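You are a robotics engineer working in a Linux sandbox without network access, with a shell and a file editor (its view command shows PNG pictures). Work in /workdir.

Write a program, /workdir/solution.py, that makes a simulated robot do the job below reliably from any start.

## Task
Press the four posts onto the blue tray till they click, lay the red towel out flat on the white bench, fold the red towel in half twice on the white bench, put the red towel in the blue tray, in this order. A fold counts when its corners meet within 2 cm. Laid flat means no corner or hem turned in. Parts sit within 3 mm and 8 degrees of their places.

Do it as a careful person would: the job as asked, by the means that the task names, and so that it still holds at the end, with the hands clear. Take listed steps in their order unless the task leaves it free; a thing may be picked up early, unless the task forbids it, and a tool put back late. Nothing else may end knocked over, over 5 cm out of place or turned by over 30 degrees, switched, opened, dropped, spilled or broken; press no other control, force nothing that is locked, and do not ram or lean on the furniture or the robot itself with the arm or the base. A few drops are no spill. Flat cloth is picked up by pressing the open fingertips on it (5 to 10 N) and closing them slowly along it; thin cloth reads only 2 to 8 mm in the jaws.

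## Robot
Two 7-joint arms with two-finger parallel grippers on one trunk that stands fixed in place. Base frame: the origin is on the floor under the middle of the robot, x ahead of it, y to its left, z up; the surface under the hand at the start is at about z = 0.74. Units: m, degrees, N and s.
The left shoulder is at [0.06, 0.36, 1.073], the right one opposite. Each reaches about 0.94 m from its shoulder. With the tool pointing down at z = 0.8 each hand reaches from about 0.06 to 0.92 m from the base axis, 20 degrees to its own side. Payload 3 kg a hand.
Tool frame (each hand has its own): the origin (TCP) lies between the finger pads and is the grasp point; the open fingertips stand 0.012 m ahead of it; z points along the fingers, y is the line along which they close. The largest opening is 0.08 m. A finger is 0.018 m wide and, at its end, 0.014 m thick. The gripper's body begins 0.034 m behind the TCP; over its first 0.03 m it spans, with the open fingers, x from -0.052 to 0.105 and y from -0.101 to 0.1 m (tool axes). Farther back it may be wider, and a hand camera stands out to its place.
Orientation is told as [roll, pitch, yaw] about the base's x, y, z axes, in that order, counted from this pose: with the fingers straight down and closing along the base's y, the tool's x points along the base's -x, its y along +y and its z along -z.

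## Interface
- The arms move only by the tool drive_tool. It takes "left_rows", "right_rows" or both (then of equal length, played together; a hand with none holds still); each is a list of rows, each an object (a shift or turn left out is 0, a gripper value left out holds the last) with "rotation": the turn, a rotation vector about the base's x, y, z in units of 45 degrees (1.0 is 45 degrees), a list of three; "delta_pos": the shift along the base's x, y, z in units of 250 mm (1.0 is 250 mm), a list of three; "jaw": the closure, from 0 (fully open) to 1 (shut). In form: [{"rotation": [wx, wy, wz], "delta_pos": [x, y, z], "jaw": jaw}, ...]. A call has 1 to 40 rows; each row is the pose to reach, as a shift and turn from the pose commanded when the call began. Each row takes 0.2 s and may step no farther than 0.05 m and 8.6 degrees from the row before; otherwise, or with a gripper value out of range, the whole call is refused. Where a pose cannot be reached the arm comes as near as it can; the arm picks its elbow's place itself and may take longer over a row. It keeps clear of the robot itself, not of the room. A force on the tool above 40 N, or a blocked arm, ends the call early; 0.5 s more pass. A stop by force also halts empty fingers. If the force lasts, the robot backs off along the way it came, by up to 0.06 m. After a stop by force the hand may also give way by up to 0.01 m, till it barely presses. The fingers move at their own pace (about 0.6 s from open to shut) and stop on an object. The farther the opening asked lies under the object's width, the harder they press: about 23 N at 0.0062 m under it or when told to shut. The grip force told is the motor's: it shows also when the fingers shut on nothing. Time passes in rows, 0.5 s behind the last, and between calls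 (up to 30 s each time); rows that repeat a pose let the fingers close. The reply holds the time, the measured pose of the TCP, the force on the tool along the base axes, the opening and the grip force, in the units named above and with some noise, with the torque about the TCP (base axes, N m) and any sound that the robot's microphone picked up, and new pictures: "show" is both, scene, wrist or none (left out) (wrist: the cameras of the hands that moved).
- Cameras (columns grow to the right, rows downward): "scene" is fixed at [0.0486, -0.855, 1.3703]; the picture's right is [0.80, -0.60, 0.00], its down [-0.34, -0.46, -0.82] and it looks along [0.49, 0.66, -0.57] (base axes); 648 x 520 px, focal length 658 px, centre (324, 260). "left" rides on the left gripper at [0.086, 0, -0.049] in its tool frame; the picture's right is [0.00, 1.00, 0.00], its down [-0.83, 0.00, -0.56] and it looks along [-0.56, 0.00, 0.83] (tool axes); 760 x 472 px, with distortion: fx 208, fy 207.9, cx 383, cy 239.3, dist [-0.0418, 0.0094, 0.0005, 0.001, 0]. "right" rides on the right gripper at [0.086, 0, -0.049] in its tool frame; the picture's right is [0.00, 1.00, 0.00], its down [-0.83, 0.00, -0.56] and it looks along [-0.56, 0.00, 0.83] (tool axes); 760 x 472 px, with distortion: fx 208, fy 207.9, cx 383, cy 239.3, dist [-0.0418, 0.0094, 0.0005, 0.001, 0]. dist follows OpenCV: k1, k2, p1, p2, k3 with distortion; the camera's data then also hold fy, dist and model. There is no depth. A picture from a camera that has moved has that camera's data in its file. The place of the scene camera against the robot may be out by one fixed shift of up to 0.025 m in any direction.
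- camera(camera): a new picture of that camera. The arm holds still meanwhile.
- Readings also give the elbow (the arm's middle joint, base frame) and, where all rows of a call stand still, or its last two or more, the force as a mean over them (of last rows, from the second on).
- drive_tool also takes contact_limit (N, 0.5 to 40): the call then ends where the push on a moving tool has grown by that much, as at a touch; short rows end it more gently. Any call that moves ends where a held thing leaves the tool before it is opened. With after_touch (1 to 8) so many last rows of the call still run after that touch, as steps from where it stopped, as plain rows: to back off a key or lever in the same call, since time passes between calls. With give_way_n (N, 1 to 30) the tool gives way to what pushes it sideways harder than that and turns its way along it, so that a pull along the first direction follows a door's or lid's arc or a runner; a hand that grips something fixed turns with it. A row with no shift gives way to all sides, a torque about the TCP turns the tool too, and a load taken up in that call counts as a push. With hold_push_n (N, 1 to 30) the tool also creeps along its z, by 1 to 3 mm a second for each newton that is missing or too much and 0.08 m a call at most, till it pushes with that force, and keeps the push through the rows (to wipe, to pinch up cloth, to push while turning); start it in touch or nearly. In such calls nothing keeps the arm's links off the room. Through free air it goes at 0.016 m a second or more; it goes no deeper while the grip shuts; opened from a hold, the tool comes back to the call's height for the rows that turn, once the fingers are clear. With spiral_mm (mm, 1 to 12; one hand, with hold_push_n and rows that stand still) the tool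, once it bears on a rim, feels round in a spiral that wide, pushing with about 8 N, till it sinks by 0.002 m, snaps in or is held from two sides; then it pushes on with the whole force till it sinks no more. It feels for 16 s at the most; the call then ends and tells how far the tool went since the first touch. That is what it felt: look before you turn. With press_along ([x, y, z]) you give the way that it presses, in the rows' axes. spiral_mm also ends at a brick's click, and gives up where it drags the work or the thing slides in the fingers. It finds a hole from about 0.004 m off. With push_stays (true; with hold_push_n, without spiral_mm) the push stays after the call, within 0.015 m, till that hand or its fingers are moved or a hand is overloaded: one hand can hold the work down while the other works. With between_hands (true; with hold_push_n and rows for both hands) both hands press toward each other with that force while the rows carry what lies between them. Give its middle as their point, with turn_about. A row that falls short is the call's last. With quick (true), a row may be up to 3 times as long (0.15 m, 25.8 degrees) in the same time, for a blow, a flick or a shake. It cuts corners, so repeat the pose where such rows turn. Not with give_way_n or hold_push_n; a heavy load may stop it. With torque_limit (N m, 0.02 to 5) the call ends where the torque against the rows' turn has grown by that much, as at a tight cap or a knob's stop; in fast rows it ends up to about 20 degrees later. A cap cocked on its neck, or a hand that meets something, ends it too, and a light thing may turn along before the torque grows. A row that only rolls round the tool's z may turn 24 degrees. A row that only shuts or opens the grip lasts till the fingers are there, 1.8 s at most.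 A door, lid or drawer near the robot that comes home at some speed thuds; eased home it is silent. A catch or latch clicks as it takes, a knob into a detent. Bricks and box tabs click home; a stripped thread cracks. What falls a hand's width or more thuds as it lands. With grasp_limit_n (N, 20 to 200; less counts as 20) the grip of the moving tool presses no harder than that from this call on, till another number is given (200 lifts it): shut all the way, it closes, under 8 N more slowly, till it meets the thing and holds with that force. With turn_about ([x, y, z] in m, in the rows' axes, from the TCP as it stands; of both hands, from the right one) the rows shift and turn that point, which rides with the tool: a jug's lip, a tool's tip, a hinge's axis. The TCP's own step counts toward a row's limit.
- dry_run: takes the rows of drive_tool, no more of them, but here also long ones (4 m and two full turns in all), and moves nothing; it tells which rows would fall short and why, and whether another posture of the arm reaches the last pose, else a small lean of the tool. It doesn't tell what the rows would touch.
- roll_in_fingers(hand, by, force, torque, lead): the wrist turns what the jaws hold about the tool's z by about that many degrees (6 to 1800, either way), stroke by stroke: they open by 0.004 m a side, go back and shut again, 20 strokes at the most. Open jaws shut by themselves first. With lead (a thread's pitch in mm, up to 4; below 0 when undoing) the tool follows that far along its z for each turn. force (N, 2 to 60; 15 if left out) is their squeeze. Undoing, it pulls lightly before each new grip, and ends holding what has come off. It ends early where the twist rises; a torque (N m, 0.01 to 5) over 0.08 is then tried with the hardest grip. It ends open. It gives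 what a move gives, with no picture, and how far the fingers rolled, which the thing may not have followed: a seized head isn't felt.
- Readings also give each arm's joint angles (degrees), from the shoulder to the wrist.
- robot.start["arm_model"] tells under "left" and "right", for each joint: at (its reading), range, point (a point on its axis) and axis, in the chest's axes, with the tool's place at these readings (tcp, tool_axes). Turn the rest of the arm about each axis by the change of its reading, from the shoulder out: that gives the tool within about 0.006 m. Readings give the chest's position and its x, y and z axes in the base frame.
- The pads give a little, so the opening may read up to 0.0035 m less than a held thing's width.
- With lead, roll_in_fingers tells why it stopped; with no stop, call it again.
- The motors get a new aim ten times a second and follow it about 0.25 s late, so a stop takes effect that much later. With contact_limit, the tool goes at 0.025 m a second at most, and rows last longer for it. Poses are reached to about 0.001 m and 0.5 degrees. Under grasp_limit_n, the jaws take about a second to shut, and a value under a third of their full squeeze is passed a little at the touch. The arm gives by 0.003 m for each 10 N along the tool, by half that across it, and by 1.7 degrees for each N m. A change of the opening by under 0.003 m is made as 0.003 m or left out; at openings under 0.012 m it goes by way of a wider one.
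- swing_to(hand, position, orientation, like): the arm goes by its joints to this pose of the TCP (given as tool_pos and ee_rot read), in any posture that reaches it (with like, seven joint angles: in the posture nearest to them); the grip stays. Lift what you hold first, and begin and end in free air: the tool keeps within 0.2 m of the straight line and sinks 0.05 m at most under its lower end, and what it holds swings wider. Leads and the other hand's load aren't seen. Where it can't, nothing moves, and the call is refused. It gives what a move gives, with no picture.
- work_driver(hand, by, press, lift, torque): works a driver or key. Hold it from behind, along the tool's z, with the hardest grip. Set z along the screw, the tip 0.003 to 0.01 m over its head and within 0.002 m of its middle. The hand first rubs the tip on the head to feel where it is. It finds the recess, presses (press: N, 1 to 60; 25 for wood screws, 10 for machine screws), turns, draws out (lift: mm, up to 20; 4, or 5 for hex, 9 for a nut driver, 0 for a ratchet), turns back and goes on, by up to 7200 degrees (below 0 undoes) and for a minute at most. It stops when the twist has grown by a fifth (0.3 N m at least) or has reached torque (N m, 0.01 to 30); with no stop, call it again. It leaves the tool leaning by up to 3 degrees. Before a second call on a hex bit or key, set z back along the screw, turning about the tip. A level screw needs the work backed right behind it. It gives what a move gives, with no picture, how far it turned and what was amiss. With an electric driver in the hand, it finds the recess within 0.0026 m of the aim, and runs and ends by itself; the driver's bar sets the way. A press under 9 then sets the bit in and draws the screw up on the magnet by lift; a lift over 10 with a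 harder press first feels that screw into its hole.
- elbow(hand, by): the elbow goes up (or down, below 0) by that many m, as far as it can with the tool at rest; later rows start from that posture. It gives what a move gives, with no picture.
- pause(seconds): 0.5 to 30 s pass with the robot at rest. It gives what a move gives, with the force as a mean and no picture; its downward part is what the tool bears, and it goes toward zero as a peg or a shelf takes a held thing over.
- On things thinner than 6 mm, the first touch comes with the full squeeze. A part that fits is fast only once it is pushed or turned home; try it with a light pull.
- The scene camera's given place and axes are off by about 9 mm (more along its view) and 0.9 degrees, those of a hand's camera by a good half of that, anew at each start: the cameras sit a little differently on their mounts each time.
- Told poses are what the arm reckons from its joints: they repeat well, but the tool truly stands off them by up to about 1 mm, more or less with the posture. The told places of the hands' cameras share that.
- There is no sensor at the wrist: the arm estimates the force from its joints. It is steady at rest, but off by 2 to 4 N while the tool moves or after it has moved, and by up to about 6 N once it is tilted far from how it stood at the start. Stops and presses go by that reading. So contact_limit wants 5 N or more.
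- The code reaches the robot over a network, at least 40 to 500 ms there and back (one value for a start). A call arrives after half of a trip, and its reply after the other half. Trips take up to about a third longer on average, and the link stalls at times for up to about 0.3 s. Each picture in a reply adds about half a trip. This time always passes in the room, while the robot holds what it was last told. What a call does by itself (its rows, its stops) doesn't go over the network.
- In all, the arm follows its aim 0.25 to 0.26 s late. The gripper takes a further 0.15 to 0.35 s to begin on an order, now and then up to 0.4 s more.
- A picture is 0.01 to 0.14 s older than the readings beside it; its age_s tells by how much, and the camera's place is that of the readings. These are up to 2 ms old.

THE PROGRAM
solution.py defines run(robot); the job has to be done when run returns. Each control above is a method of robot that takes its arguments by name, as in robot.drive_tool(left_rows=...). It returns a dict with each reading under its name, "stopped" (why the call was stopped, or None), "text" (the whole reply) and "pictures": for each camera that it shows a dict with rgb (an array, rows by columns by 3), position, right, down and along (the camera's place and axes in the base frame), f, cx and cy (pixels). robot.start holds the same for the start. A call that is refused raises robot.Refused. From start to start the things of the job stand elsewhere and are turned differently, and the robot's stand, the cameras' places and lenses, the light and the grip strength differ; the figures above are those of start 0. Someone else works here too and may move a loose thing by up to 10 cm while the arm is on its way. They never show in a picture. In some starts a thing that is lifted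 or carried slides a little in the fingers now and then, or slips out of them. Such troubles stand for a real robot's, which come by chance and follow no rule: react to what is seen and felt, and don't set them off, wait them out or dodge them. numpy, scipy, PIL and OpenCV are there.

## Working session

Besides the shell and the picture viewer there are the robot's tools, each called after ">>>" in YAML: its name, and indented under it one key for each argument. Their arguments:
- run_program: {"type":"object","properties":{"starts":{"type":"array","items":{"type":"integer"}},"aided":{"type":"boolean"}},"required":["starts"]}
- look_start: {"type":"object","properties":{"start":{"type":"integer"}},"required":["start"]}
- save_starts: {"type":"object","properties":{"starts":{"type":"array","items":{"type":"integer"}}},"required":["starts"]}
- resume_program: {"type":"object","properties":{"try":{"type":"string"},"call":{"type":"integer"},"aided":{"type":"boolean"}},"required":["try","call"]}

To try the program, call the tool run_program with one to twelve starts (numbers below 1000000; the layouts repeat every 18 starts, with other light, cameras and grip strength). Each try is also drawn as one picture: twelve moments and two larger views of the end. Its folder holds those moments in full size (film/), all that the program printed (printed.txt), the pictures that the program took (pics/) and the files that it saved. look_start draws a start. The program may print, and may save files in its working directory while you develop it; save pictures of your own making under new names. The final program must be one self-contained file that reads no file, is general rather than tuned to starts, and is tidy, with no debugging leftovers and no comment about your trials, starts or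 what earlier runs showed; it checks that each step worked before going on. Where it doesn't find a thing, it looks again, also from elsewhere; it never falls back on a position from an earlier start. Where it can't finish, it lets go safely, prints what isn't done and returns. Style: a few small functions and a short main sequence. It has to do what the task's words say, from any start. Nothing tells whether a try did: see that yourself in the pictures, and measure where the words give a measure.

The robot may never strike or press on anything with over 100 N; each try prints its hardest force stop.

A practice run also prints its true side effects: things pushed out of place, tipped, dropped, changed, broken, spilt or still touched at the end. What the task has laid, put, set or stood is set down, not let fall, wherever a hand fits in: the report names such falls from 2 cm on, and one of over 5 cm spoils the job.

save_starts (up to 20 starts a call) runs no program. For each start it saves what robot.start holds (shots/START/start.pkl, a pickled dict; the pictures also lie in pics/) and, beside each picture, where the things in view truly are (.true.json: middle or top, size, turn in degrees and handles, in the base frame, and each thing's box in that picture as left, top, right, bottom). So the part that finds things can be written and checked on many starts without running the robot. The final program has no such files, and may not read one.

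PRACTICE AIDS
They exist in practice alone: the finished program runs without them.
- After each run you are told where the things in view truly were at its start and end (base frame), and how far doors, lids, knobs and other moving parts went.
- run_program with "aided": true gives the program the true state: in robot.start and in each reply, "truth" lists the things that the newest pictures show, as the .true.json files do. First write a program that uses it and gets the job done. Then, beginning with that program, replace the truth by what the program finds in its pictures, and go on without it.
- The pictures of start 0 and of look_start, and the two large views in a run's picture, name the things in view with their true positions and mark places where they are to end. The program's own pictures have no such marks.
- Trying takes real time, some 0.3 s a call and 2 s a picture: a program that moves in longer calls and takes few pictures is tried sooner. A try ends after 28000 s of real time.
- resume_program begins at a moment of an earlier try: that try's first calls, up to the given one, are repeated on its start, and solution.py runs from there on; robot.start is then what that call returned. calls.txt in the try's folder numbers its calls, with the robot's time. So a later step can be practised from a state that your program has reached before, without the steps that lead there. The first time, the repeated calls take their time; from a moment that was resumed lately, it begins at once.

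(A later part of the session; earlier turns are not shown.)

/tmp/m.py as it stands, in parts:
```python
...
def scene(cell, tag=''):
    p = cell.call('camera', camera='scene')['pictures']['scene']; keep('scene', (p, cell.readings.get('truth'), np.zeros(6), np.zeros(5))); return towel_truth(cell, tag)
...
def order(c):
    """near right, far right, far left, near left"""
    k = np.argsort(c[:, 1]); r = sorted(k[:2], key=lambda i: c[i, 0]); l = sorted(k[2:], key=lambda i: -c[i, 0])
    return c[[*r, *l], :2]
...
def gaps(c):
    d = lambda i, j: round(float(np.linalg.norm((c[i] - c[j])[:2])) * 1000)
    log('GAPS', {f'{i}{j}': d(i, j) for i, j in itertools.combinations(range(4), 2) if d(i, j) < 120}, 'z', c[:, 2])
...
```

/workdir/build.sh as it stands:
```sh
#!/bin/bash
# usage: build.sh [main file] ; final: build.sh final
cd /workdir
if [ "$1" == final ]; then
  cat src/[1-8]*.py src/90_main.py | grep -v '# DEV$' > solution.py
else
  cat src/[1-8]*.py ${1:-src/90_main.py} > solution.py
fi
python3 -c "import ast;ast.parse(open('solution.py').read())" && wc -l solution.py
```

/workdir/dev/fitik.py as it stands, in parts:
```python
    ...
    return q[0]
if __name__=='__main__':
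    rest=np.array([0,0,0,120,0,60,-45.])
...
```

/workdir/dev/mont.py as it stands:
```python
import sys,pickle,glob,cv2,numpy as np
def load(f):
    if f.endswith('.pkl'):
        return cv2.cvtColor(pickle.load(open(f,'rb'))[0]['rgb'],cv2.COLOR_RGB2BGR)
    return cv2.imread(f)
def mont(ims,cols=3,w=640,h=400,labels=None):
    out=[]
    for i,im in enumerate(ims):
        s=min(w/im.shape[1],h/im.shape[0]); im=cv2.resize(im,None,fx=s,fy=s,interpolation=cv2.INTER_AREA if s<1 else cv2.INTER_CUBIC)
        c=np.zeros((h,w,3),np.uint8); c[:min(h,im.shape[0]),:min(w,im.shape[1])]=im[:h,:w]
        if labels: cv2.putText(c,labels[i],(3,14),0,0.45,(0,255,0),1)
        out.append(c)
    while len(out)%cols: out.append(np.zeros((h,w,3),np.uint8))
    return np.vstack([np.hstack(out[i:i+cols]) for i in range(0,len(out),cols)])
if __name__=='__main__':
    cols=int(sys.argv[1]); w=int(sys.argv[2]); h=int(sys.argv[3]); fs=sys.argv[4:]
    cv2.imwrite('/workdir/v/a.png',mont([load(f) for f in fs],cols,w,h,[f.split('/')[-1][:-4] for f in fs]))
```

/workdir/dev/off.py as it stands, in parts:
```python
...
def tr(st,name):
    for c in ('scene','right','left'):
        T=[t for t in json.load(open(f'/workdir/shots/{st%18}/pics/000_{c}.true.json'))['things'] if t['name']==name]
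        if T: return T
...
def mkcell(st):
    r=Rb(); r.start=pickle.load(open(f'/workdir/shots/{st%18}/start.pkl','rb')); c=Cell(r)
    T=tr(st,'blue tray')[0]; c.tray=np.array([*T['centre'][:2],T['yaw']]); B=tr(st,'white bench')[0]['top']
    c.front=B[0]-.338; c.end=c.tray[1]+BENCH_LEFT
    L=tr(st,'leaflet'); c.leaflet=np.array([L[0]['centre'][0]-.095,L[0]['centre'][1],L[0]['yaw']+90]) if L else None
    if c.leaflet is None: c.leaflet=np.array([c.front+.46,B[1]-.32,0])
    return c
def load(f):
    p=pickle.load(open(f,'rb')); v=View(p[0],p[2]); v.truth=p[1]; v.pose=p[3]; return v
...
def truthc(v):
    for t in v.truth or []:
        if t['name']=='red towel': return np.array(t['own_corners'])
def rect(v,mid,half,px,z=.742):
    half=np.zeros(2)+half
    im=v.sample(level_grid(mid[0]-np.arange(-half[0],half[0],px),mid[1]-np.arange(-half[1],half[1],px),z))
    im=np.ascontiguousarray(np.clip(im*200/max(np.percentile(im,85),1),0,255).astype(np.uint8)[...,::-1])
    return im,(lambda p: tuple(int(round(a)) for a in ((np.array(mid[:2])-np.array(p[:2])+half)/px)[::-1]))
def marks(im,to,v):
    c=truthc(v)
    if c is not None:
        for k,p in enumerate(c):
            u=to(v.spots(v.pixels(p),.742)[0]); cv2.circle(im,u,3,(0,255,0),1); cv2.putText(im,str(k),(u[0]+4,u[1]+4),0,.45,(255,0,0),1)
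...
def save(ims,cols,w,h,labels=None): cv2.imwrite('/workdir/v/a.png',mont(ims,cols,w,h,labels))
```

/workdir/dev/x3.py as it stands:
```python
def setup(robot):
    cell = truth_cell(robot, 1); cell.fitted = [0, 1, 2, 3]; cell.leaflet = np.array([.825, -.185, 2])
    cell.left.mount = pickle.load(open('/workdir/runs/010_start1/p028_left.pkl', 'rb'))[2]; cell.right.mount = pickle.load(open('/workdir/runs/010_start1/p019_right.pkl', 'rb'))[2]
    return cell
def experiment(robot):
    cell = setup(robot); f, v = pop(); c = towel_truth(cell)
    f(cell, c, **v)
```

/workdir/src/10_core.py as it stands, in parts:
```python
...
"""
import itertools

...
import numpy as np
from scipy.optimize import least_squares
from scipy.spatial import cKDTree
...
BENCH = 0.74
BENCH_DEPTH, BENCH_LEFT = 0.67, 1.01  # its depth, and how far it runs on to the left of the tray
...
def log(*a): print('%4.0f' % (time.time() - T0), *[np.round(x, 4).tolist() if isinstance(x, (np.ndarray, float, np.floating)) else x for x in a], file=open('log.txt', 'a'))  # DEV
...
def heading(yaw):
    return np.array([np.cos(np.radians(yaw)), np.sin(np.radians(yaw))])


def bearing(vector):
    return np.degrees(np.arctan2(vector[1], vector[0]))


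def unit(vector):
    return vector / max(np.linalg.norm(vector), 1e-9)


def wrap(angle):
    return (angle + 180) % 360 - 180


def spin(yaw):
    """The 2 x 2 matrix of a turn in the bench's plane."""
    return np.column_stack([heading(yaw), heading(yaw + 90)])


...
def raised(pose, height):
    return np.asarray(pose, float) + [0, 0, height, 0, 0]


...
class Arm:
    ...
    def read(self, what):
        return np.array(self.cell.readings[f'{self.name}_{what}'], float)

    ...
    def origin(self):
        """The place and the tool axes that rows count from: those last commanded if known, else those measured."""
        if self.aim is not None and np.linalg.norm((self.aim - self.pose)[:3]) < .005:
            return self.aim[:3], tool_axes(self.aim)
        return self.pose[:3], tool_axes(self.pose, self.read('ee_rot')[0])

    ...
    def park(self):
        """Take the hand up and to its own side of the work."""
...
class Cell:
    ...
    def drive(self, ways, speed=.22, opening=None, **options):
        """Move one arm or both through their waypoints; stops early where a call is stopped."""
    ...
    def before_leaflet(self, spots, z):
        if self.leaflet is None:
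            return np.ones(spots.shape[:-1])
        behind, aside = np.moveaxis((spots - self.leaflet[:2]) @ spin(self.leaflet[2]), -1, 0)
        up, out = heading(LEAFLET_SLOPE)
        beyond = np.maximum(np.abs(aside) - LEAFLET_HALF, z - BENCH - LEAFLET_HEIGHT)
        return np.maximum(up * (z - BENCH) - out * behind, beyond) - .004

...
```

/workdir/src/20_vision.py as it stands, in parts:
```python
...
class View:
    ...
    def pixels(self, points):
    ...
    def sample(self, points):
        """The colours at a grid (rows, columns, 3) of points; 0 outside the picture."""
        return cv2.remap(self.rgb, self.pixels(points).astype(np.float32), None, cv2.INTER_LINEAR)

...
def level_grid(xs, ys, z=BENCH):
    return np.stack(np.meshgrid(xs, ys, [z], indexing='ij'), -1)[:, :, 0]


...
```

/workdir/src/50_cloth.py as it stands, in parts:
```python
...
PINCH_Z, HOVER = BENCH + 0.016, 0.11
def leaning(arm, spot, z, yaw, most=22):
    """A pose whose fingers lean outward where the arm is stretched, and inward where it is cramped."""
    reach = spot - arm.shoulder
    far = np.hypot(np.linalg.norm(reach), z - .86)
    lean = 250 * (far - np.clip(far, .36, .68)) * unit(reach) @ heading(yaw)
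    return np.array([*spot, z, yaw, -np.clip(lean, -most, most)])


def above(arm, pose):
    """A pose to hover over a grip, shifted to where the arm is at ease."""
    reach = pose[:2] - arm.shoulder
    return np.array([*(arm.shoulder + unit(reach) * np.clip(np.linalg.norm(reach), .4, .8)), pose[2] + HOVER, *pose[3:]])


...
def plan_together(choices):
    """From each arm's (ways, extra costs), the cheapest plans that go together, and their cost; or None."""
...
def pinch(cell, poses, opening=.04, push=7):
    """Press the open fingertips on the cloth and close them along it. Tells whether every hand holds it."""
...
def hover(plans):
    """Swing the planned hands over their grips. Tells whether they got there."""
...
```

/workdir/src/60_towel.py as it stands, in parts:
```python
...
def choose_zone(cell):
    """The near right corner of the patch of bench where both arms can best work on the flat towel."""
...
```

View /workdir/v/a.png

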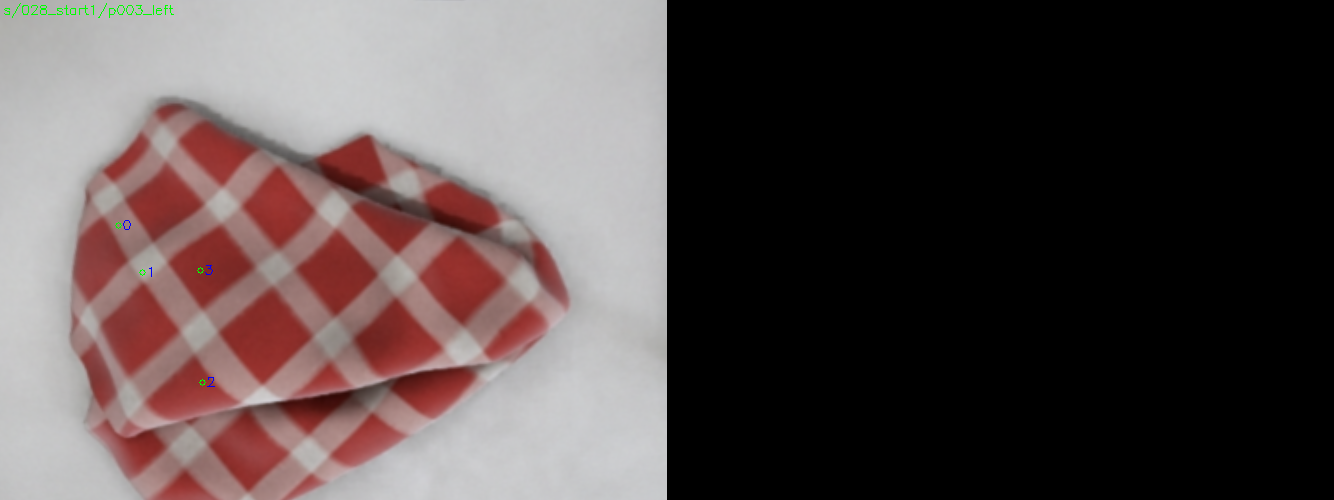

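```bash
cd /workdir; cat >> dev/x_fold.py <<'E'
def layers(cell, c, tests):
    q = order(c); left, right = q[2:].mean(0), q[:2].mean(0); v = unit(left - right); u = spin(-90) @ v
    if (cell.mid - left) @ u > 0: u = -u
    poses, choices = {}, {}
    for arm, tip, s, (kind, inset, across, opening, push) in zip((cell.right, cell.left), (c[2, :2], c[1, :2]), (1, -1), tests):
        spot = tip + s * inset * v - across * u; yaw = {'B': bearing(v), 'C': bearing(u), 'A': bearing(u - s * v)}[kind]
        choices[arm] = [[above(arm, a), a] for a in (leaning(arm, spot, PINCH_Z + .001, yaw + f) for f in (0, 180))], 0
    plans = plan_together(choices); cell.left.park(); hover(plans)
    for (arm, p), t in zip(plans.items(), tests):
        pinch(cell, {arm: p[2][1]}, *t[3:]); log('PINCH', t, arm.read('grip_width'), arm.read('grip_force'))
    cell.drive({a: [raised(a.pose, .16)] for a in plans}, speed=.15); gaps(scene(cell, 'lifted')); log('PINCH', np.array([a.read('grip_width') for a in plans]))
E
cat dev/x_base.py dev/x_fold.py dev/x3.py > /tmp/m.py; ./build.sh /tmp/m.py
cat > dev/queue <<'E'
layers, dict(tests=[('B',.014,.087,.04,7),('B',.014,.087,.07,7)])
layers, dict(tests=[('B',.014,.087,.045,15),('B',.014,.087,.045,3)])
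layers, dict(tests=[('C',.022,.087,.06,7),('C',.012,.087,.04,7)])
layers, dict(tests=[('A',.022,.022,.07,7),('A',.015,.015,.05,7)])
E
```

```text
1159 solution.py
```

>>> resume_program:
  try: "025_start1"
  call: 176
  aided: true

```text
start 1: the program ran to its end; ended at 386 s after 11 calls; force stops 0; side effects: drying towel is still touched; picture: runs/030_start1/film.png
truly, at the start (base frame, m): blue tray middle [0.63, -0.227, 0.755], turned 88.0 degrees; yellow post middle [0.491, 0.0, 0.75], turned -133.0 degrees; yellow post middle [0.749, 0.073, 0.75], turned 139.0 degrees; yellow post middle [0.622, 0.064, 0.75], turned -41.0 degrees; yellow post middle [0.4, -0.058, 0.75], turned 81.0 degrees; red towel middle [0.621, 0.287, 0.761], its own corners [[0.538, 0.173, 0.741], [0.605, 0.211, 0.742], [0.756, 0.262, 0.741], [0.588, 0.446, 0.741]], 24% lying open; white bench top [0.693, 0.17, 0.74], turned 90.0 degrees; towel tray top [0.63, -0.227, 0.745], turned 88.0 degrees; leaflet middle [0.914, -0.182, 0.873], turned -89.0 degrees
truly, at the end (base frame, m): blue tray middle [0.631, -0.226, 0.755], turned 88.0 degrees; yellow post middle [0.782, -0.344, 0.784], turned -139.0 degrees; yellow post middle [0.474, -0.336, 0.784], turned 48.0 degrees; yellow post middle [0.48, -0.108, 0.784], turned 119.0 degrees; yellow post middle [0.788, -0.116, 0.784], turned 138.0 degrees; red towel middle [0.55, 0.25, 0.81], its own corners [[0.546, 0.506, 0.828], [0.621, 0.509, 0.741], [0.627, -0.006, 0.741], [0.535, 0.007, 0.826]], 31% lying open; white bench top [0.693, 0.17, 0.74], turned 90.0 degrees; towel tray top [0.631, -0.226, 0.745], turned 88.0 degrees; leaflet middle [0.914, -0.182, 0.873], turned -89.0 degrees
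```

>>> resume_program:
  try: "025_start1"
  call: 176
  aided: true

```text
start 1: the program ran to its end; ended at 385 s after 11 calls; force stops 0; side effects: drying towel is still touched; picture: runs/031_start1/film.png
truly, at the start (base frame, m): blue tray middle [0.63, -0.227, 0.755], turned 88.0 degrees; yellow post middle [0.491, 0.0, 0.75], turned -133.0 degrees; yellow post middle [0.749, 0.073, 0.75], turned 139.0 degrees; yellow post middle [0.622, 0.064, 0.75], turned -41.0 degrees; yellow post middle [0.4, -0.058, 0.75], turned 81.0 degrees; red towel middle [0.621, 0.287, 0.761], its own corners [[0.538, 0.173, 0.741], [0.605, 0.211, 0.742], [0.756, 0.262, 0.741], [0.588, 0.446, 0.741]], 24% lying open; white bench top [0.693, 0.17, 0.74], turned 90.0 degrees; towel tray top [0.63, -0.227, 0.745], turned 88.0 degrees; leaflet middle [0.914, -0.182, 0.873], turned -89.0 degrees
truly, at the end (base frame, m): blue tray middle [0.631, -0.226, 0.755], turned 88.0 degrees; yellow post middle [0.782, -0.344, 0.784], turned -139.0 degrees; yellow post middle [0.474, -0.336, 0.784], turned 48.0 degrees; yellow post middle [0.48, -0.108, 0.784], turned 119.0 degrees; yellow post middle [0.788, -0.116, 0.784], turned 138.0 degrees; red towel middle [0.548, 0.227, 0.761], its own corners [[0.636, 0.476, 0.748], [0.628, 0.476, 0.741], [0.639, -0.021, 0.741], [0.534, -0.001, 0.813]], 45% lying open; white bench top [0.693, 0.17, 0.74], turned 90.0 degrees; towel tray top [0.631, -0.226, 0.745], turned 88.0 degrees; leaflet middle [0.914, -0.182, 0.873], turned -89.0 degrees
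```

>>> resume_program:
  try: "025_start1"
  call: 176
  aided: true

```text
start 1: the program ran to its end; ended at 380 s after 11 calls; force stops 0; side effects: drying towel is still touched; picture: runs/032_start1/film.png
truly, at the start (base frame, m): blue tray middle [0.63, -0.227, 0.755], turned 88.0 degrees; yellow post middle [0.491, 0.0, 0.75], turned -133.0 degrees; yellow post middle [0.749, 0.073, 0.75], turned 139.0 degrees; yellow post middle [0.622, 0.064, 0.75], turned -41.0 degrees; yellow post middle [0.4, -0.058, 0.75], turned 81.0 degrees; red towel middle [0.621, 0.287, 0.761], its own corners [[0.538, 0.173, 0.741], [0.605, 0.211, 0.742], [0.756, 0.262, 0.741], [0.588, 0.446, 0.741]], 24% lying open; white bench top [0.693, 0.17, 0.74], turned 90.0 degrees; towel tray top [0.63, -0.227, 0.745], turned 88.0 degrees; leaflet middle [0.914, -0.182, 0.873], turned -89.0 degrees
truly, at the end (base frame, m): blue tray middle [0.631, -0.226, 0.755], turned 88.0 degrees; yellow post middle [0.782, -0.344, 0.784], turned -139.0 degrees; yellow post middle [0.474, -0.336, 0.784], turned 48.0 degrees; yellow post middle [0.48, -0.108, 0.784], turned 119.0 degrees; yellow post middle [0.788, -0.116, 0.784], turned 138.0 degrees; red towel middle [0.547, 0.176, 0.783], its own corners [[0.635, 0.413, 0.749], [0.63, 0.416, 0.741], [0.595, -0.034, 0.885], [0.597, -0.027, 0.888]], 40% lying open; white bench top [0.693, 0.17, 0.74], turned 90.0 degrees; towel tray top [0.631, -0.226, 0.745], turned 88.0 degrees; leaflet middle [0.914, -0.182, 0.873], turned -89.0 degrees
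```

>>> resume_program:
  try: "025_start1"
  call: 176
  aided: true

```text
start 1: the program ran to its end; ended at 393 s after 11 calls; force stops 0; side effects: drying towel is still touched; picture: runs/033_start1/film.png
truly, at the start (base frame, m): blue tray middle [0.63, -0.227, 0.755], turned 88.0 degrees; yellow post middle [0.491, 0.0, 0.75], turned -133.0 degrees; yellow post middle [0.749, 0.073, 0.75], turned 139.0 degrees; yellow post middle [0.622, 0.064, 0.75], turned -41.0 degrees; yellow post middle [0.4, -0.058, 0.75], turned 81.0 degrees; red towel middle [0.621, 0.287, 0.761], its own corners [[0.538, 0.173, 0.741], [0.605, 0.211, 0.742], [0.756, 0.262, 0.741], [0.588, 0.446, 0.741]], 24% lying open; white bench top [0.693, 0.17, 0.74], turned 90.0 degrees; towel tray top [0.63, -0.227, 0.745], turned 88.0 degrees; leaflet middle [0.914, -0.182, 0.873], turned -89.0 degrees
truly, at the end (base frame, m): blue tray middle [0.631, -0.226, 0.755], turned 88.0 degrees; yellow post middle [0.782, -0.344, 0.784], turned -139.0 degrees; yellow post middle [0.474, -0.336, 0.784], turned 48.0 degrees; yellow post middle [0.48, -0.108, 0.784], turned 119.0 degrees; yellow post middle [0.788, -0.116, 0.784], turned 138.0 degrees; red towel middle [0.591, 0.227, 0.818], its own corners [[0.631, 0.498, 0.894], [0.736, 0.424, 0.741], [0.623, -0.006, 0.919], [0.609, 0.012, 0.925]], 38% lying open; white bench top [0.693, 0.17, 0.74], turned 90.0 degrees; towel tray top [0.631, -0.226, 0.745], turned 88.0 degrees; leaflet middle [0.914, -0.182, 0.873], turned -89.0 degrees
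```

```bash
cd /workdir; grep -h "PINCH\|lifted\|Error" runs/03[0-3]*/log.txt | cut -c1-200; python3 dev/mont.py 2 648 520 runs/03[0-3]*/p*scene.pkl
```

```text
  24 PINCH ('B', 0.014, 0.087, 0.04, 7) 0.0025 36.6
  69 PINCH ('B', 0.014, 0.087, 0.07, 7) 0.0097 36.0
  79 TOWEL lifted [[0.547, 0.506, 0.828], [0.621, 0.509, 0.741], [0.627, -0.006, 0.741], [0.534, 0.006, 0.826]] 0.31 0.913
  79 PINCH [0.0025, 0.0094]
  51 PINCH ('B', 0.014, 0.087, 0.045, 15) 0.0065 6.8
  77 PINCH ('B', 0.014, 0.087, 0.045, 3) 0.0 28.3
  89 TOWEL lifted [[0.636, 0.476, 0.748], [0.628, 0.476, 0.741], [0.639, -0.021, 0.741], [0.533, -0.001, 0.813]] 0.45 0.9
  89 PINCH [0.0018, 0.0]
  21 PINCH ('C', 0.022, 0.087, 0.06, 7) 0.004 9.5
  37 PINCH ('C', 0.012, 0.087, 0.04, 7) 0.0 29.2
  45 TOWEL lifted [[0.635, 0.413, 0.749], [0.63, 0.416, 0.741], [0.592, -0.035, 0.884], [0.594, -0.028, 0.887]] 0.4 0.925
  45 PINCH [0.0036, 0.0]
  85 PINCH ('A', 0.022, 0.022, 0.07, 7) 0.0043 12.9
 104 PINCH ('A', 0.015, 0.015, 0.05, 7) 0.0018 33.1
 113 TOWEL lifted [[0.631, 0.498, 0.894], [0.736, 0.424, 0.741], [0.623, -0.006, 0.918], [0.609, 0.012, 0.924]] 0.38 0.924
 113 PINCH [0.004, 0.0018]
```

View /workdir/v/a.png

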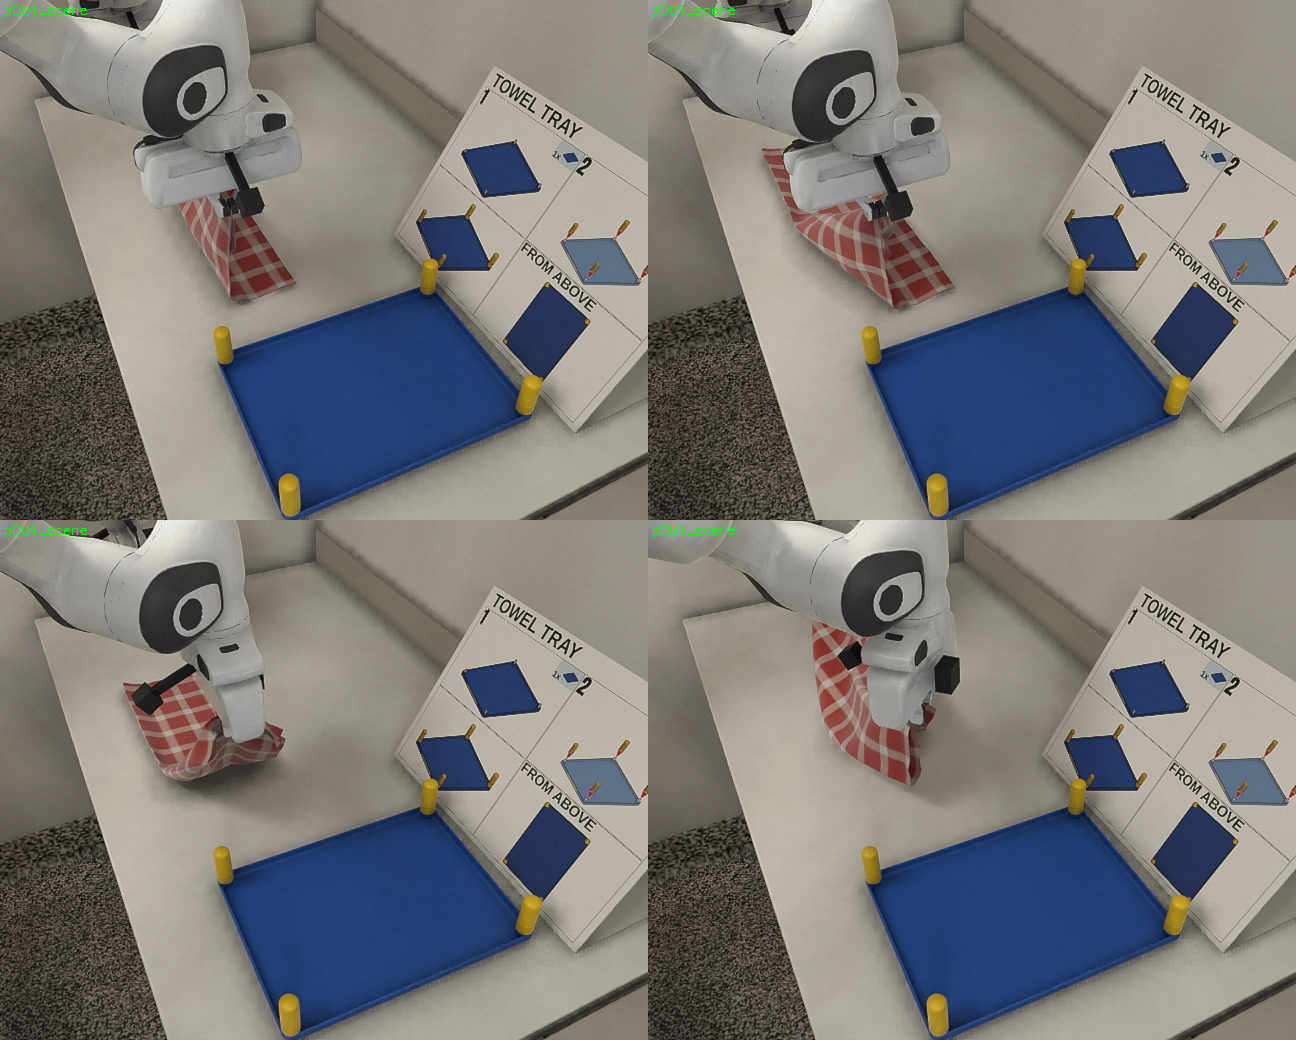

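```bash
cd /workdir; cat > /tmp/a.py <<'E'
exec(open('/workdir/dev/off.py').read())
for st in range(18):
    c=mkcell(st); B=tr(st,'white bench')[0]['top']; c.end=B[1]+.615; z=choose_zone(c)
    L=c.tray[:2]+[.075,.11]
    print(st,'tray',c.tray.round(2),'front %.2f end %.2f'%(c.front,c.end),'leaf',c.leaflet.round(2),'zone',z.round(2),'left reach %.2f'%np.linalg.norm(L-c.left.shoulder), 'heap',np.round(tr(st,'red towel')[0]['centre'][:2],2))
E
python3 /tmp/a.py
```

```text
0 tray [  0.51  -0.42 -81.  ] front 0.25 end 0.64 leaf [ 0.72 -0.32  2.  ] zone [ 0.45 -0.07] left reach 0.85 heap [0.51 0.04]
1 tray [ 0.63 -0.23 88.  ] front 0.35 end 0.79 leaf [ 0.82 -0.18  1.  ] zone [0.39 0.06] left reach 0.80 heap [0.62 0.29]
2 tray [ 0.48  0.02 91.  ] front 0.25 end 1.08 leaf [ 0.71  0.18 -7.  ] zone [0.29 0.34] left reach 0.55 heap [0.57 0.51]
3 tray [  0.48  -0.28 102.  ] front 0.25 end 0.79 leaf [ 0.69 -0.18  1.  ] zone [0.37 0.08] left reach 0.72 heap [0.59 0.22]
4 tray [  0.6   -0.19 177.  ] front 0.30 end 0.83 leaf [ 0.78 -0.11 -1.  ] zone [0.34 0.14] left reach 0.76 heap [0.6  0.28]
5 tray [ 0.45 -0.27 75.  ] front 0.25 end 0.79 leaf [ 0.72 -0.2   1.  ] zone [0.39 0.05] left reach 0.70 heap [0.46 0.18]
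6 tray [  0.55  -0.25 153.  ] front 0.30 end 0.83 leaf [ 0.77 -0.13 -3.  ] zone [0.34 0.13] left reach 0.75 heap [0.55 0.25]
7 tray [  0.71  -0.24 -88.  ] front 0.46 end 0.79 leaf [ 0.92 -0.15  0.  ] zone [0.49 0.1 ] left reach 0.88 heap [0.76 0.22]
8 tray [  0.63  -0.27 -87.  ] front 0.35 end 0.79 leaf [ 0.82 -0.17 -1.  ] zone [0.39 0.08] left reach 0.83 heap [0.64 0.2 ]
9 tray [  0.52  -0.43 154.  ] front 0.30 end 0.64 leaf [ 0.76 -0.3   0.  ] zone [ 0.44 -0.06] left reach 0.86 heap [0.59 0.12]
10 tray [   0.64   -0.32 -120.  ] front 0.40 end 0.73 leaf [ 0.86 -0.2   0.  ] zone [0.44 0.05] left reach 0.87 heap [0.66 0.2 ]
11 tray [   0.68   -0.3  -178.  ] front 0.40 end 0.79 leaf [ 0.86 -0.15  0.  ] zone [0.44 0.1 ] left reach 0.89 heap [0.72 0.25]
12 tray [ 0.6  -0.22 99.  ] front 0.35 end 0.79 leaf [ 0.8  -0.17  1.  ] zone [0.39 0.08] left reach 0.78 heap [0.59 0.23]
13 tray [   0.5    -0.34 -114.  ] front 0.25 end 0.73 leaf [ 0.72 -0.19  2.  ] zone [0.39 0.06] left reach 0.78 heap [0.48 0.18]
14 tray [ 0.64 -0.31 -2.  ] front 0.40 end 0.73 leaf [ 0.8  -0.17  1.  ] zone [0.44 0.07] left reach 0.86 heap [0.69 0.2 ]
15 tray [  0.61  -0.36 126.  ] front 0.40 end 0.73 leaf [ 0.86 -0.18  4.  ] zone [0.44 0.06] left reach 0.87 heap [0.68 0.17]
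16 tray [   0.58   -0.36 -158.  ] front 0.35 end 0.79 leaf [ 0.83 -0.13 -2.  ] zone [0.39 0.12] left reach 0.86 heap [0.68 0.25]
17 tray [  0.52  -0.33 -99.  ] front 0.30 end 0.73 leaf [ 0.78 -0.24  1.  ] zone [0.41 0.01] left reach 0.79 heap [0.62 0.2 ]
```

```bash
cd /workdir; ls runs/026_start1/*.pkl runs/010_start2/*.pkl runs/010_start11/*.pkl| tr '\n' ' '; cat > /tmp/a.py <<'E'
exec(open('/workdir/dev/off.py').read())
ims=[]
for f in ['runs/026_start1/p003_left.pkl','runs/026_start1/p004_right.pkl','runs/018_start1/p004_right.pkl','runs/026_start1/p007_left.pkl']:
    try: v=load(f)
    except: continue
    ims.append(np.clip(v.rgb*1.2,0,255).astype(np.uint8)[...,::-1].copy())
    q=np.log(v.rgb[...,0]/v.rgb[...,1]); ims.append(cv2.applyColorMap(np.clip((q+.1)/.6*255,0,255).astype(np.uint8),cv2.COLORMAP_JET))
save(ims,2,760,472)
E
python3 /tmp/a.py
```

```text
runs/010_start11/p001_right.pkl runs/010_start11/p002_left.pkl runs/010_start11/p003_left.pkl runs/010_start11/p004_left.pkl runs/010_start11/p005_left.pkl runs/010_start11/p006_right.pkl runs/010_start11/p007_right.pkl runs/010_start11/p008_right.pkl runs/010_start11/p009_right.pkl runs/010_start11/p010_right.pkl runs/010_start11/p011_right.pkl runs/010_start11/p012_right.pkl runs/010_start11/p013_right.pkl runs/010_start11/p014_right.pkl runs/010_start11/p015_right.pkl runs/010_start11/p016_right.pkl runs/010_start11/p017_right.pkl runs/010_start11/p018_right.pkl runs/010_start11/p019_right.pkl runs/010_start11/p020_right.pkl runs/010_start11/p021_right.pkl runs/010_start11/p022_left.pkl runs/010_start11/p023_left.pkl runs/010_start11/p024_scene.pkl runs/010_start11/p025_left.pkl runs/010_start11/p026_left.pkl runs/010_start11/p027_scene.pkl runs/010_start11/p028_left.pkl runs/010_start11/p029_left.pkl runs/010_start2/p001_right.pkl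 runs/010_start2/p002_left.pkl runs/010_start2/p003_left.pkl runs/010_start2/p004_left.pkl runs/010_start2/p005_left.pkl runs/010_start2/p006_right.pkl runs/010_start2/p007_right.pkl runs/010_start2/p008_right.pkl runs/010_start2/p009_right.pkl runs/010_start2/p010_right.pkl runs/010_start2/p011_right.pkl runs/010_start2/p012_right.pkl runs/010_start2/p013_right.pkl runs/010_start2/p014_right.pkl runs/010_start2/p015_right.pkl runs/010_start2/p016_left.pkl runs/010_start2/p017_right.pkl runs/010_start2/p018_right.pkl runs/010_start2/p019_left.pkl runs/010_start2/p020_left.pkl runs/010_start2/p021_scene.pkl runs/010_start2/p022_left.pkl runs/010_start2/p023_scene.pkl runs/010_start2/p024_left.pkl runs/010_start2/p025_scene.pkl runs/010_start2/p026_left.pkl runs/010_start2/p027_left.pkl runs/010_start2/p028_scene.pkl runs/010_start2/p029_left.pkl runs/026_start1/p001_scene.pkl runs/026_start1/p002_left.pkl runs/026_start1/p003_right.pkl runs/026_start1/p004_scene.pkl runs/026_start1/p005_scene.pkl runs/026_start1/p006_left.pkl 
```

View /workdir/v/a.png

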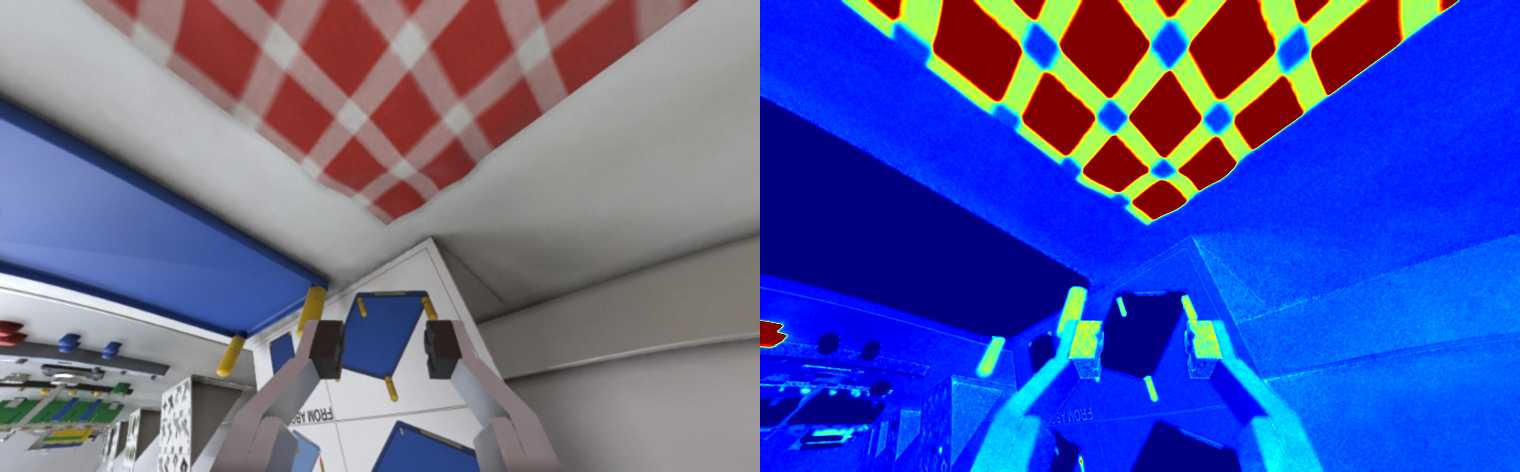

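```bash
cd /workdir; cat > /tmp/a.py <<'E'
exec(open('/workdir/dev/off.py').read())
ims=[]
for f in ['runs/026_start1/p002_left.pkl','runs/026_start1/p003_right.pkl']:
    v=load(f); print(v.pose)
    ims.append(np.clip(v.rgb*1.2,0,255).astype(np.uint8)[...,::-1].copy())
    for p in truthc(v): cv2.circle(ims[-1],tuple(v.pixels(p).astype(int).tolist()),4,(0,255,0),1)
save(ims,2,760,472)
E
python3 /tmp/a.py
```

```text
[  0.529    0.4834   0.8567 -43.7      0.3   ]
[ 0.5299  0.0064  0.8569 46.7     0.1   ]
```

View /workdir/v/a.png

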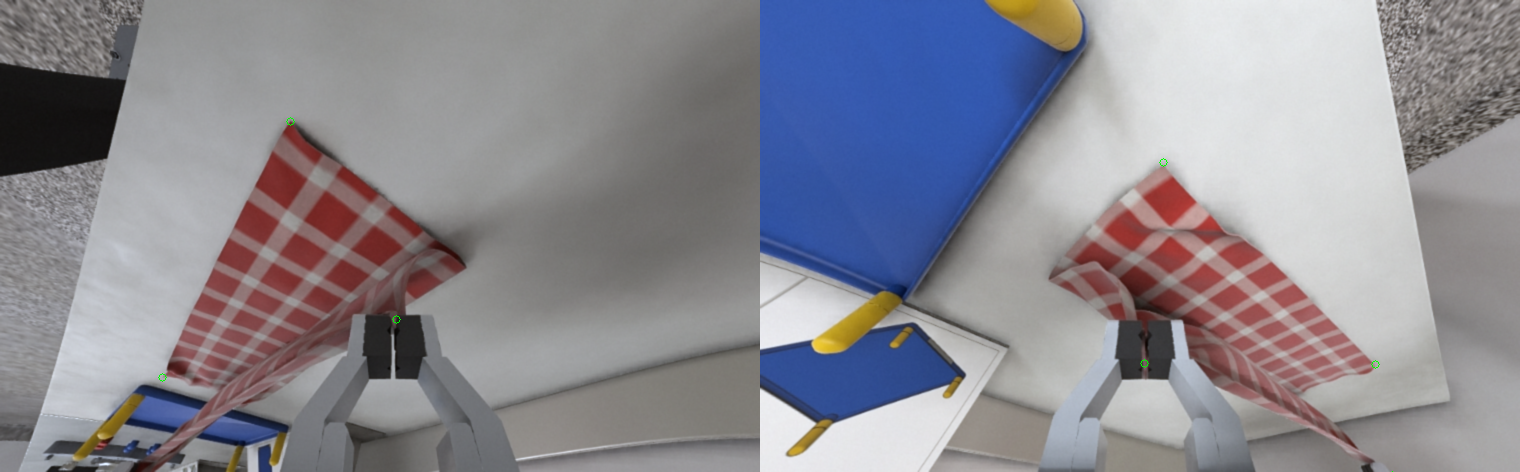

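```bash
cd /workdir; cat > src/40_outline.py <<'E'
# ---------------------------------------------------------------- seeing the towel

PIXEL = 0.0015
Corner = namedtuple('Corner', 'tip outward merit')


class Outline:
    """The towel as a picture from a hand's camera shows it from above: its rim and the corners of that."""

    def __init__(self, cell, view, z=BENCH + .004):
        self.origin = np.array([cell.front - .04, cell.tray[1] - .2])
        grid = level_grid(self.origin[0] + np.arange(0, BENCH_DEPTH + .04, PIXEL), np.arange(self.origin[1], cell.end, PIXEL), z)
        r, g, b = np.moveaxis(view.sample(grid), -1, 0) + .01
        pixels = view.pixels(grid)
        fingers = (pixels[..., 1] > 300) & (np.abs(pixels[..., 0] - view.lens[0, 2]) < 190)
        seen = (g > 1) & ~fingers & (view.eye[2] - z > .3 * np.linalg.norm(grid - view.eye, axis=-1))
        redness = cv2.GaussianBlur(np.log(r / g), (0, 0), 1)
        redness -= np.percentile(redness[seen & (b < 1.2 * r) & (g > .6 * np.median(g[seen]))], 30)
        cloth = (seen & (redness > .15) & (b > .72 * g) & (cell.before_leaflet(grid[..., :2], z) > 0)).astype(np.uint8)
        cloth = cv2.morphologyEx(cloth, cv2.MORPH_OPEN, np.ones((2, 2)), anchor=(0, 0), borderValue=0)
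        cloth = cv2.morphologyEx(np.pad(cloth, 10), cv2.MORPH_CLOSE, cv2.getStructuringElement(cv2.MORPH_ELLIPSE, (17, 17)))
        rims = cv2.findContours(cloth[10:-10, 10:-10], cv2.RETR_EXTERNAL, cv2.CHAIN_APPROX_NONE)[0]
        rim = max(rims, key=cv2.contourArea, default=np.zeros((1, 1, 2), np.int32))
        inside = cv2.drawContours(np.zeros(seen.shape, np.uint8), [rim], 0, 1, cv2.FILLED)
        self.area, self.rim = cv2.contourArea(rim) * PIXEL ** 2, self.origin + PIXEL * rim[:, 0, ::-1]
        self.middle = self.origin + PIXEL * np.argwhere(inside).mean(0)
        self.cut = cv2.erode(seen.astype(np.uint8), np.ones((9, 9)))[rim[:, 0, 1], rim[:, 0, 0]] == 0
        slopes = np.gradient(cv2.GaussianBlur(np.clip(redness, 0, .6), (0, 0), 1.5))
        self.stripes = (slopes[0] + 1j * slopes[1]) * cv2.erode(inside, np.ones((9, 9)))
        self.corners = self.find_corners() if self.area > .003 else []

    def weave(self, spot):
        """Four times the stripes' direction near a spot, as a complex number that is longer the more they agree."""
        low = np.maximum(((spot - self.origin - .033) / PIXEL).astype(int), 0)
        slopes = self.stripes[low[0]:low[0] + 44, low[1]:low[1] + 44]
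        return (np.abs(slopes) * np.exp(4j * np.angle(slopes))).sum() / (np.abs(slopes).sum() + 1e-6)

    def find_corners(self):
        """The rim's corners. Merit is near 1 for square ones along the stripes, as the towel's own are if they lie free."""
        closed = np.vstack([self.rim, self.rim[:1]])
        lengths = np.r_[0, np.cumsum(np.linalg.norm(np.diff(closed, axis=0), axis=1))]
        rim = np.column_stack([np.interp(np.arange(0, lengths[-1], .002), lengths, part) for part in closed.T])
        ahead, behind = (np.roll(rim, shift, 0) - rim for shift in (-18, 18))
        angles = (bearing(behind.T) - bearing(ahead.T)) % 360
        corners = []
        for k in np.flatnonzero((angles < 130) & (angles == minimum_filter1d(angles, 31, mode='wrap'))):
            sides = [np.take(rim, k + way * np.arange(5, 24), 0, mode='wrap') for way in (1, -1)]
            ways = [unit(side[-6:].mean(0) - side[:6].mean(0)) for side in sides]
            meeting = np.linalg.lstsq(np.column_stack([ways[0], -ways[1]]), sides[1].mean(0) - sides[0].mean(0), rcond=None)[0]
            tip = sides[0].mean(0) + meeting[0] * ways[0]
            blunt = np.linalg.norm(tip - rim[k])
            outward, angle = bearing(-ways[0] - ways[1]), abs(wrap(bearing(ways[1]) - bearing(ways[0])))
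            weave = -(self.weave(rim[k] - .04 * heading(outward)) * np.exp(-4j * np.radians(outward))).real
            if not self.cut[np.linalg.norm(self.rim - rim[k], axis=1) < .02].any():
                merit = .5 + .6 * weave - max(abs(angle - 83) - 12, 0) / 50 - 25 * max(blunt - .005, 0)
                corners.append(Corner(rim[k] + (tip - rim[k]) * min(1, .005 / (blunt + 1e-6)), outward, merit))
        return corners

    def corner_near(self, spot, outward, within):
        """The corner nearest to a spot that points about that way; or None."""
        fitting = [corner for corner in self.corners
                   if np.linalg.norm(corner.tip - spot) < within and abs(wrap(corner.outward - outward)) < 40]
        return min(fitting, key=lambda corner: np.linalg.norm(corner.tip - spot), default=None)

E
sed -i 's/^import itertools$/import itertools\nfrom collections import namedtuple/; s/^from scipy.optimize import least_squares/from scipy.ndimage import minimum_filter1d\nfrom scipy.optimize import least_squares/' src/10_core.py
cat > dev/tout.py <<'E'
exec(open('/workdir/dev/off.py').read())
import re
def draw(f,half=(.27,.36),px=.0014,mount=None):
    st=int(re.search(r'start(\d+)',f).group(1)); cell=mkcell(st); cell.end=tr(st,'white bench')[0]['top'][1]+.615
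    v=load(f); t=time.time(); o=Outline(cell,v); t=time.time()-t
    im,to=rect(v,o.middle,half,px,.744); marks(im,to,v)
    cv2.polylines(im,[np.array([to(p) for p in o.rim])],True,(0,255,255) if not o.cut.any() else (255,0,255),1)
    for c in o.corners:
        cv2.line(im,to(c.tip),to(c.tip+.025*heading(c.outward)),(0,0,0),1); cv2.putText(im,'%.2f'%c.merit,to(c.tip+.035*heading(c.outward)+[0,.02]),0,.45,(0,90,0),1)
    return im,'%s a%.2f'%(f[5:-9].replace('_start','s'),o.area/.175)
if __name__=='__main__':
    R=[draw(f) for f in sys.argv[2:]]
    save([r[0] for r in R],int(sys.argv[1]),R[0][0].shape[1],R[0][0].shape[0],[r[1] for r in R])
E
python3 dev/tout.py 4 runs/010_start11/p02[35689]_left.pkl runs/010_start2/p02[02467]_left.pkl runs/010_start1/p02[2-9]_left.pkl runs/010_start1/p03*_left.pkl
```

```text
(no output)
```

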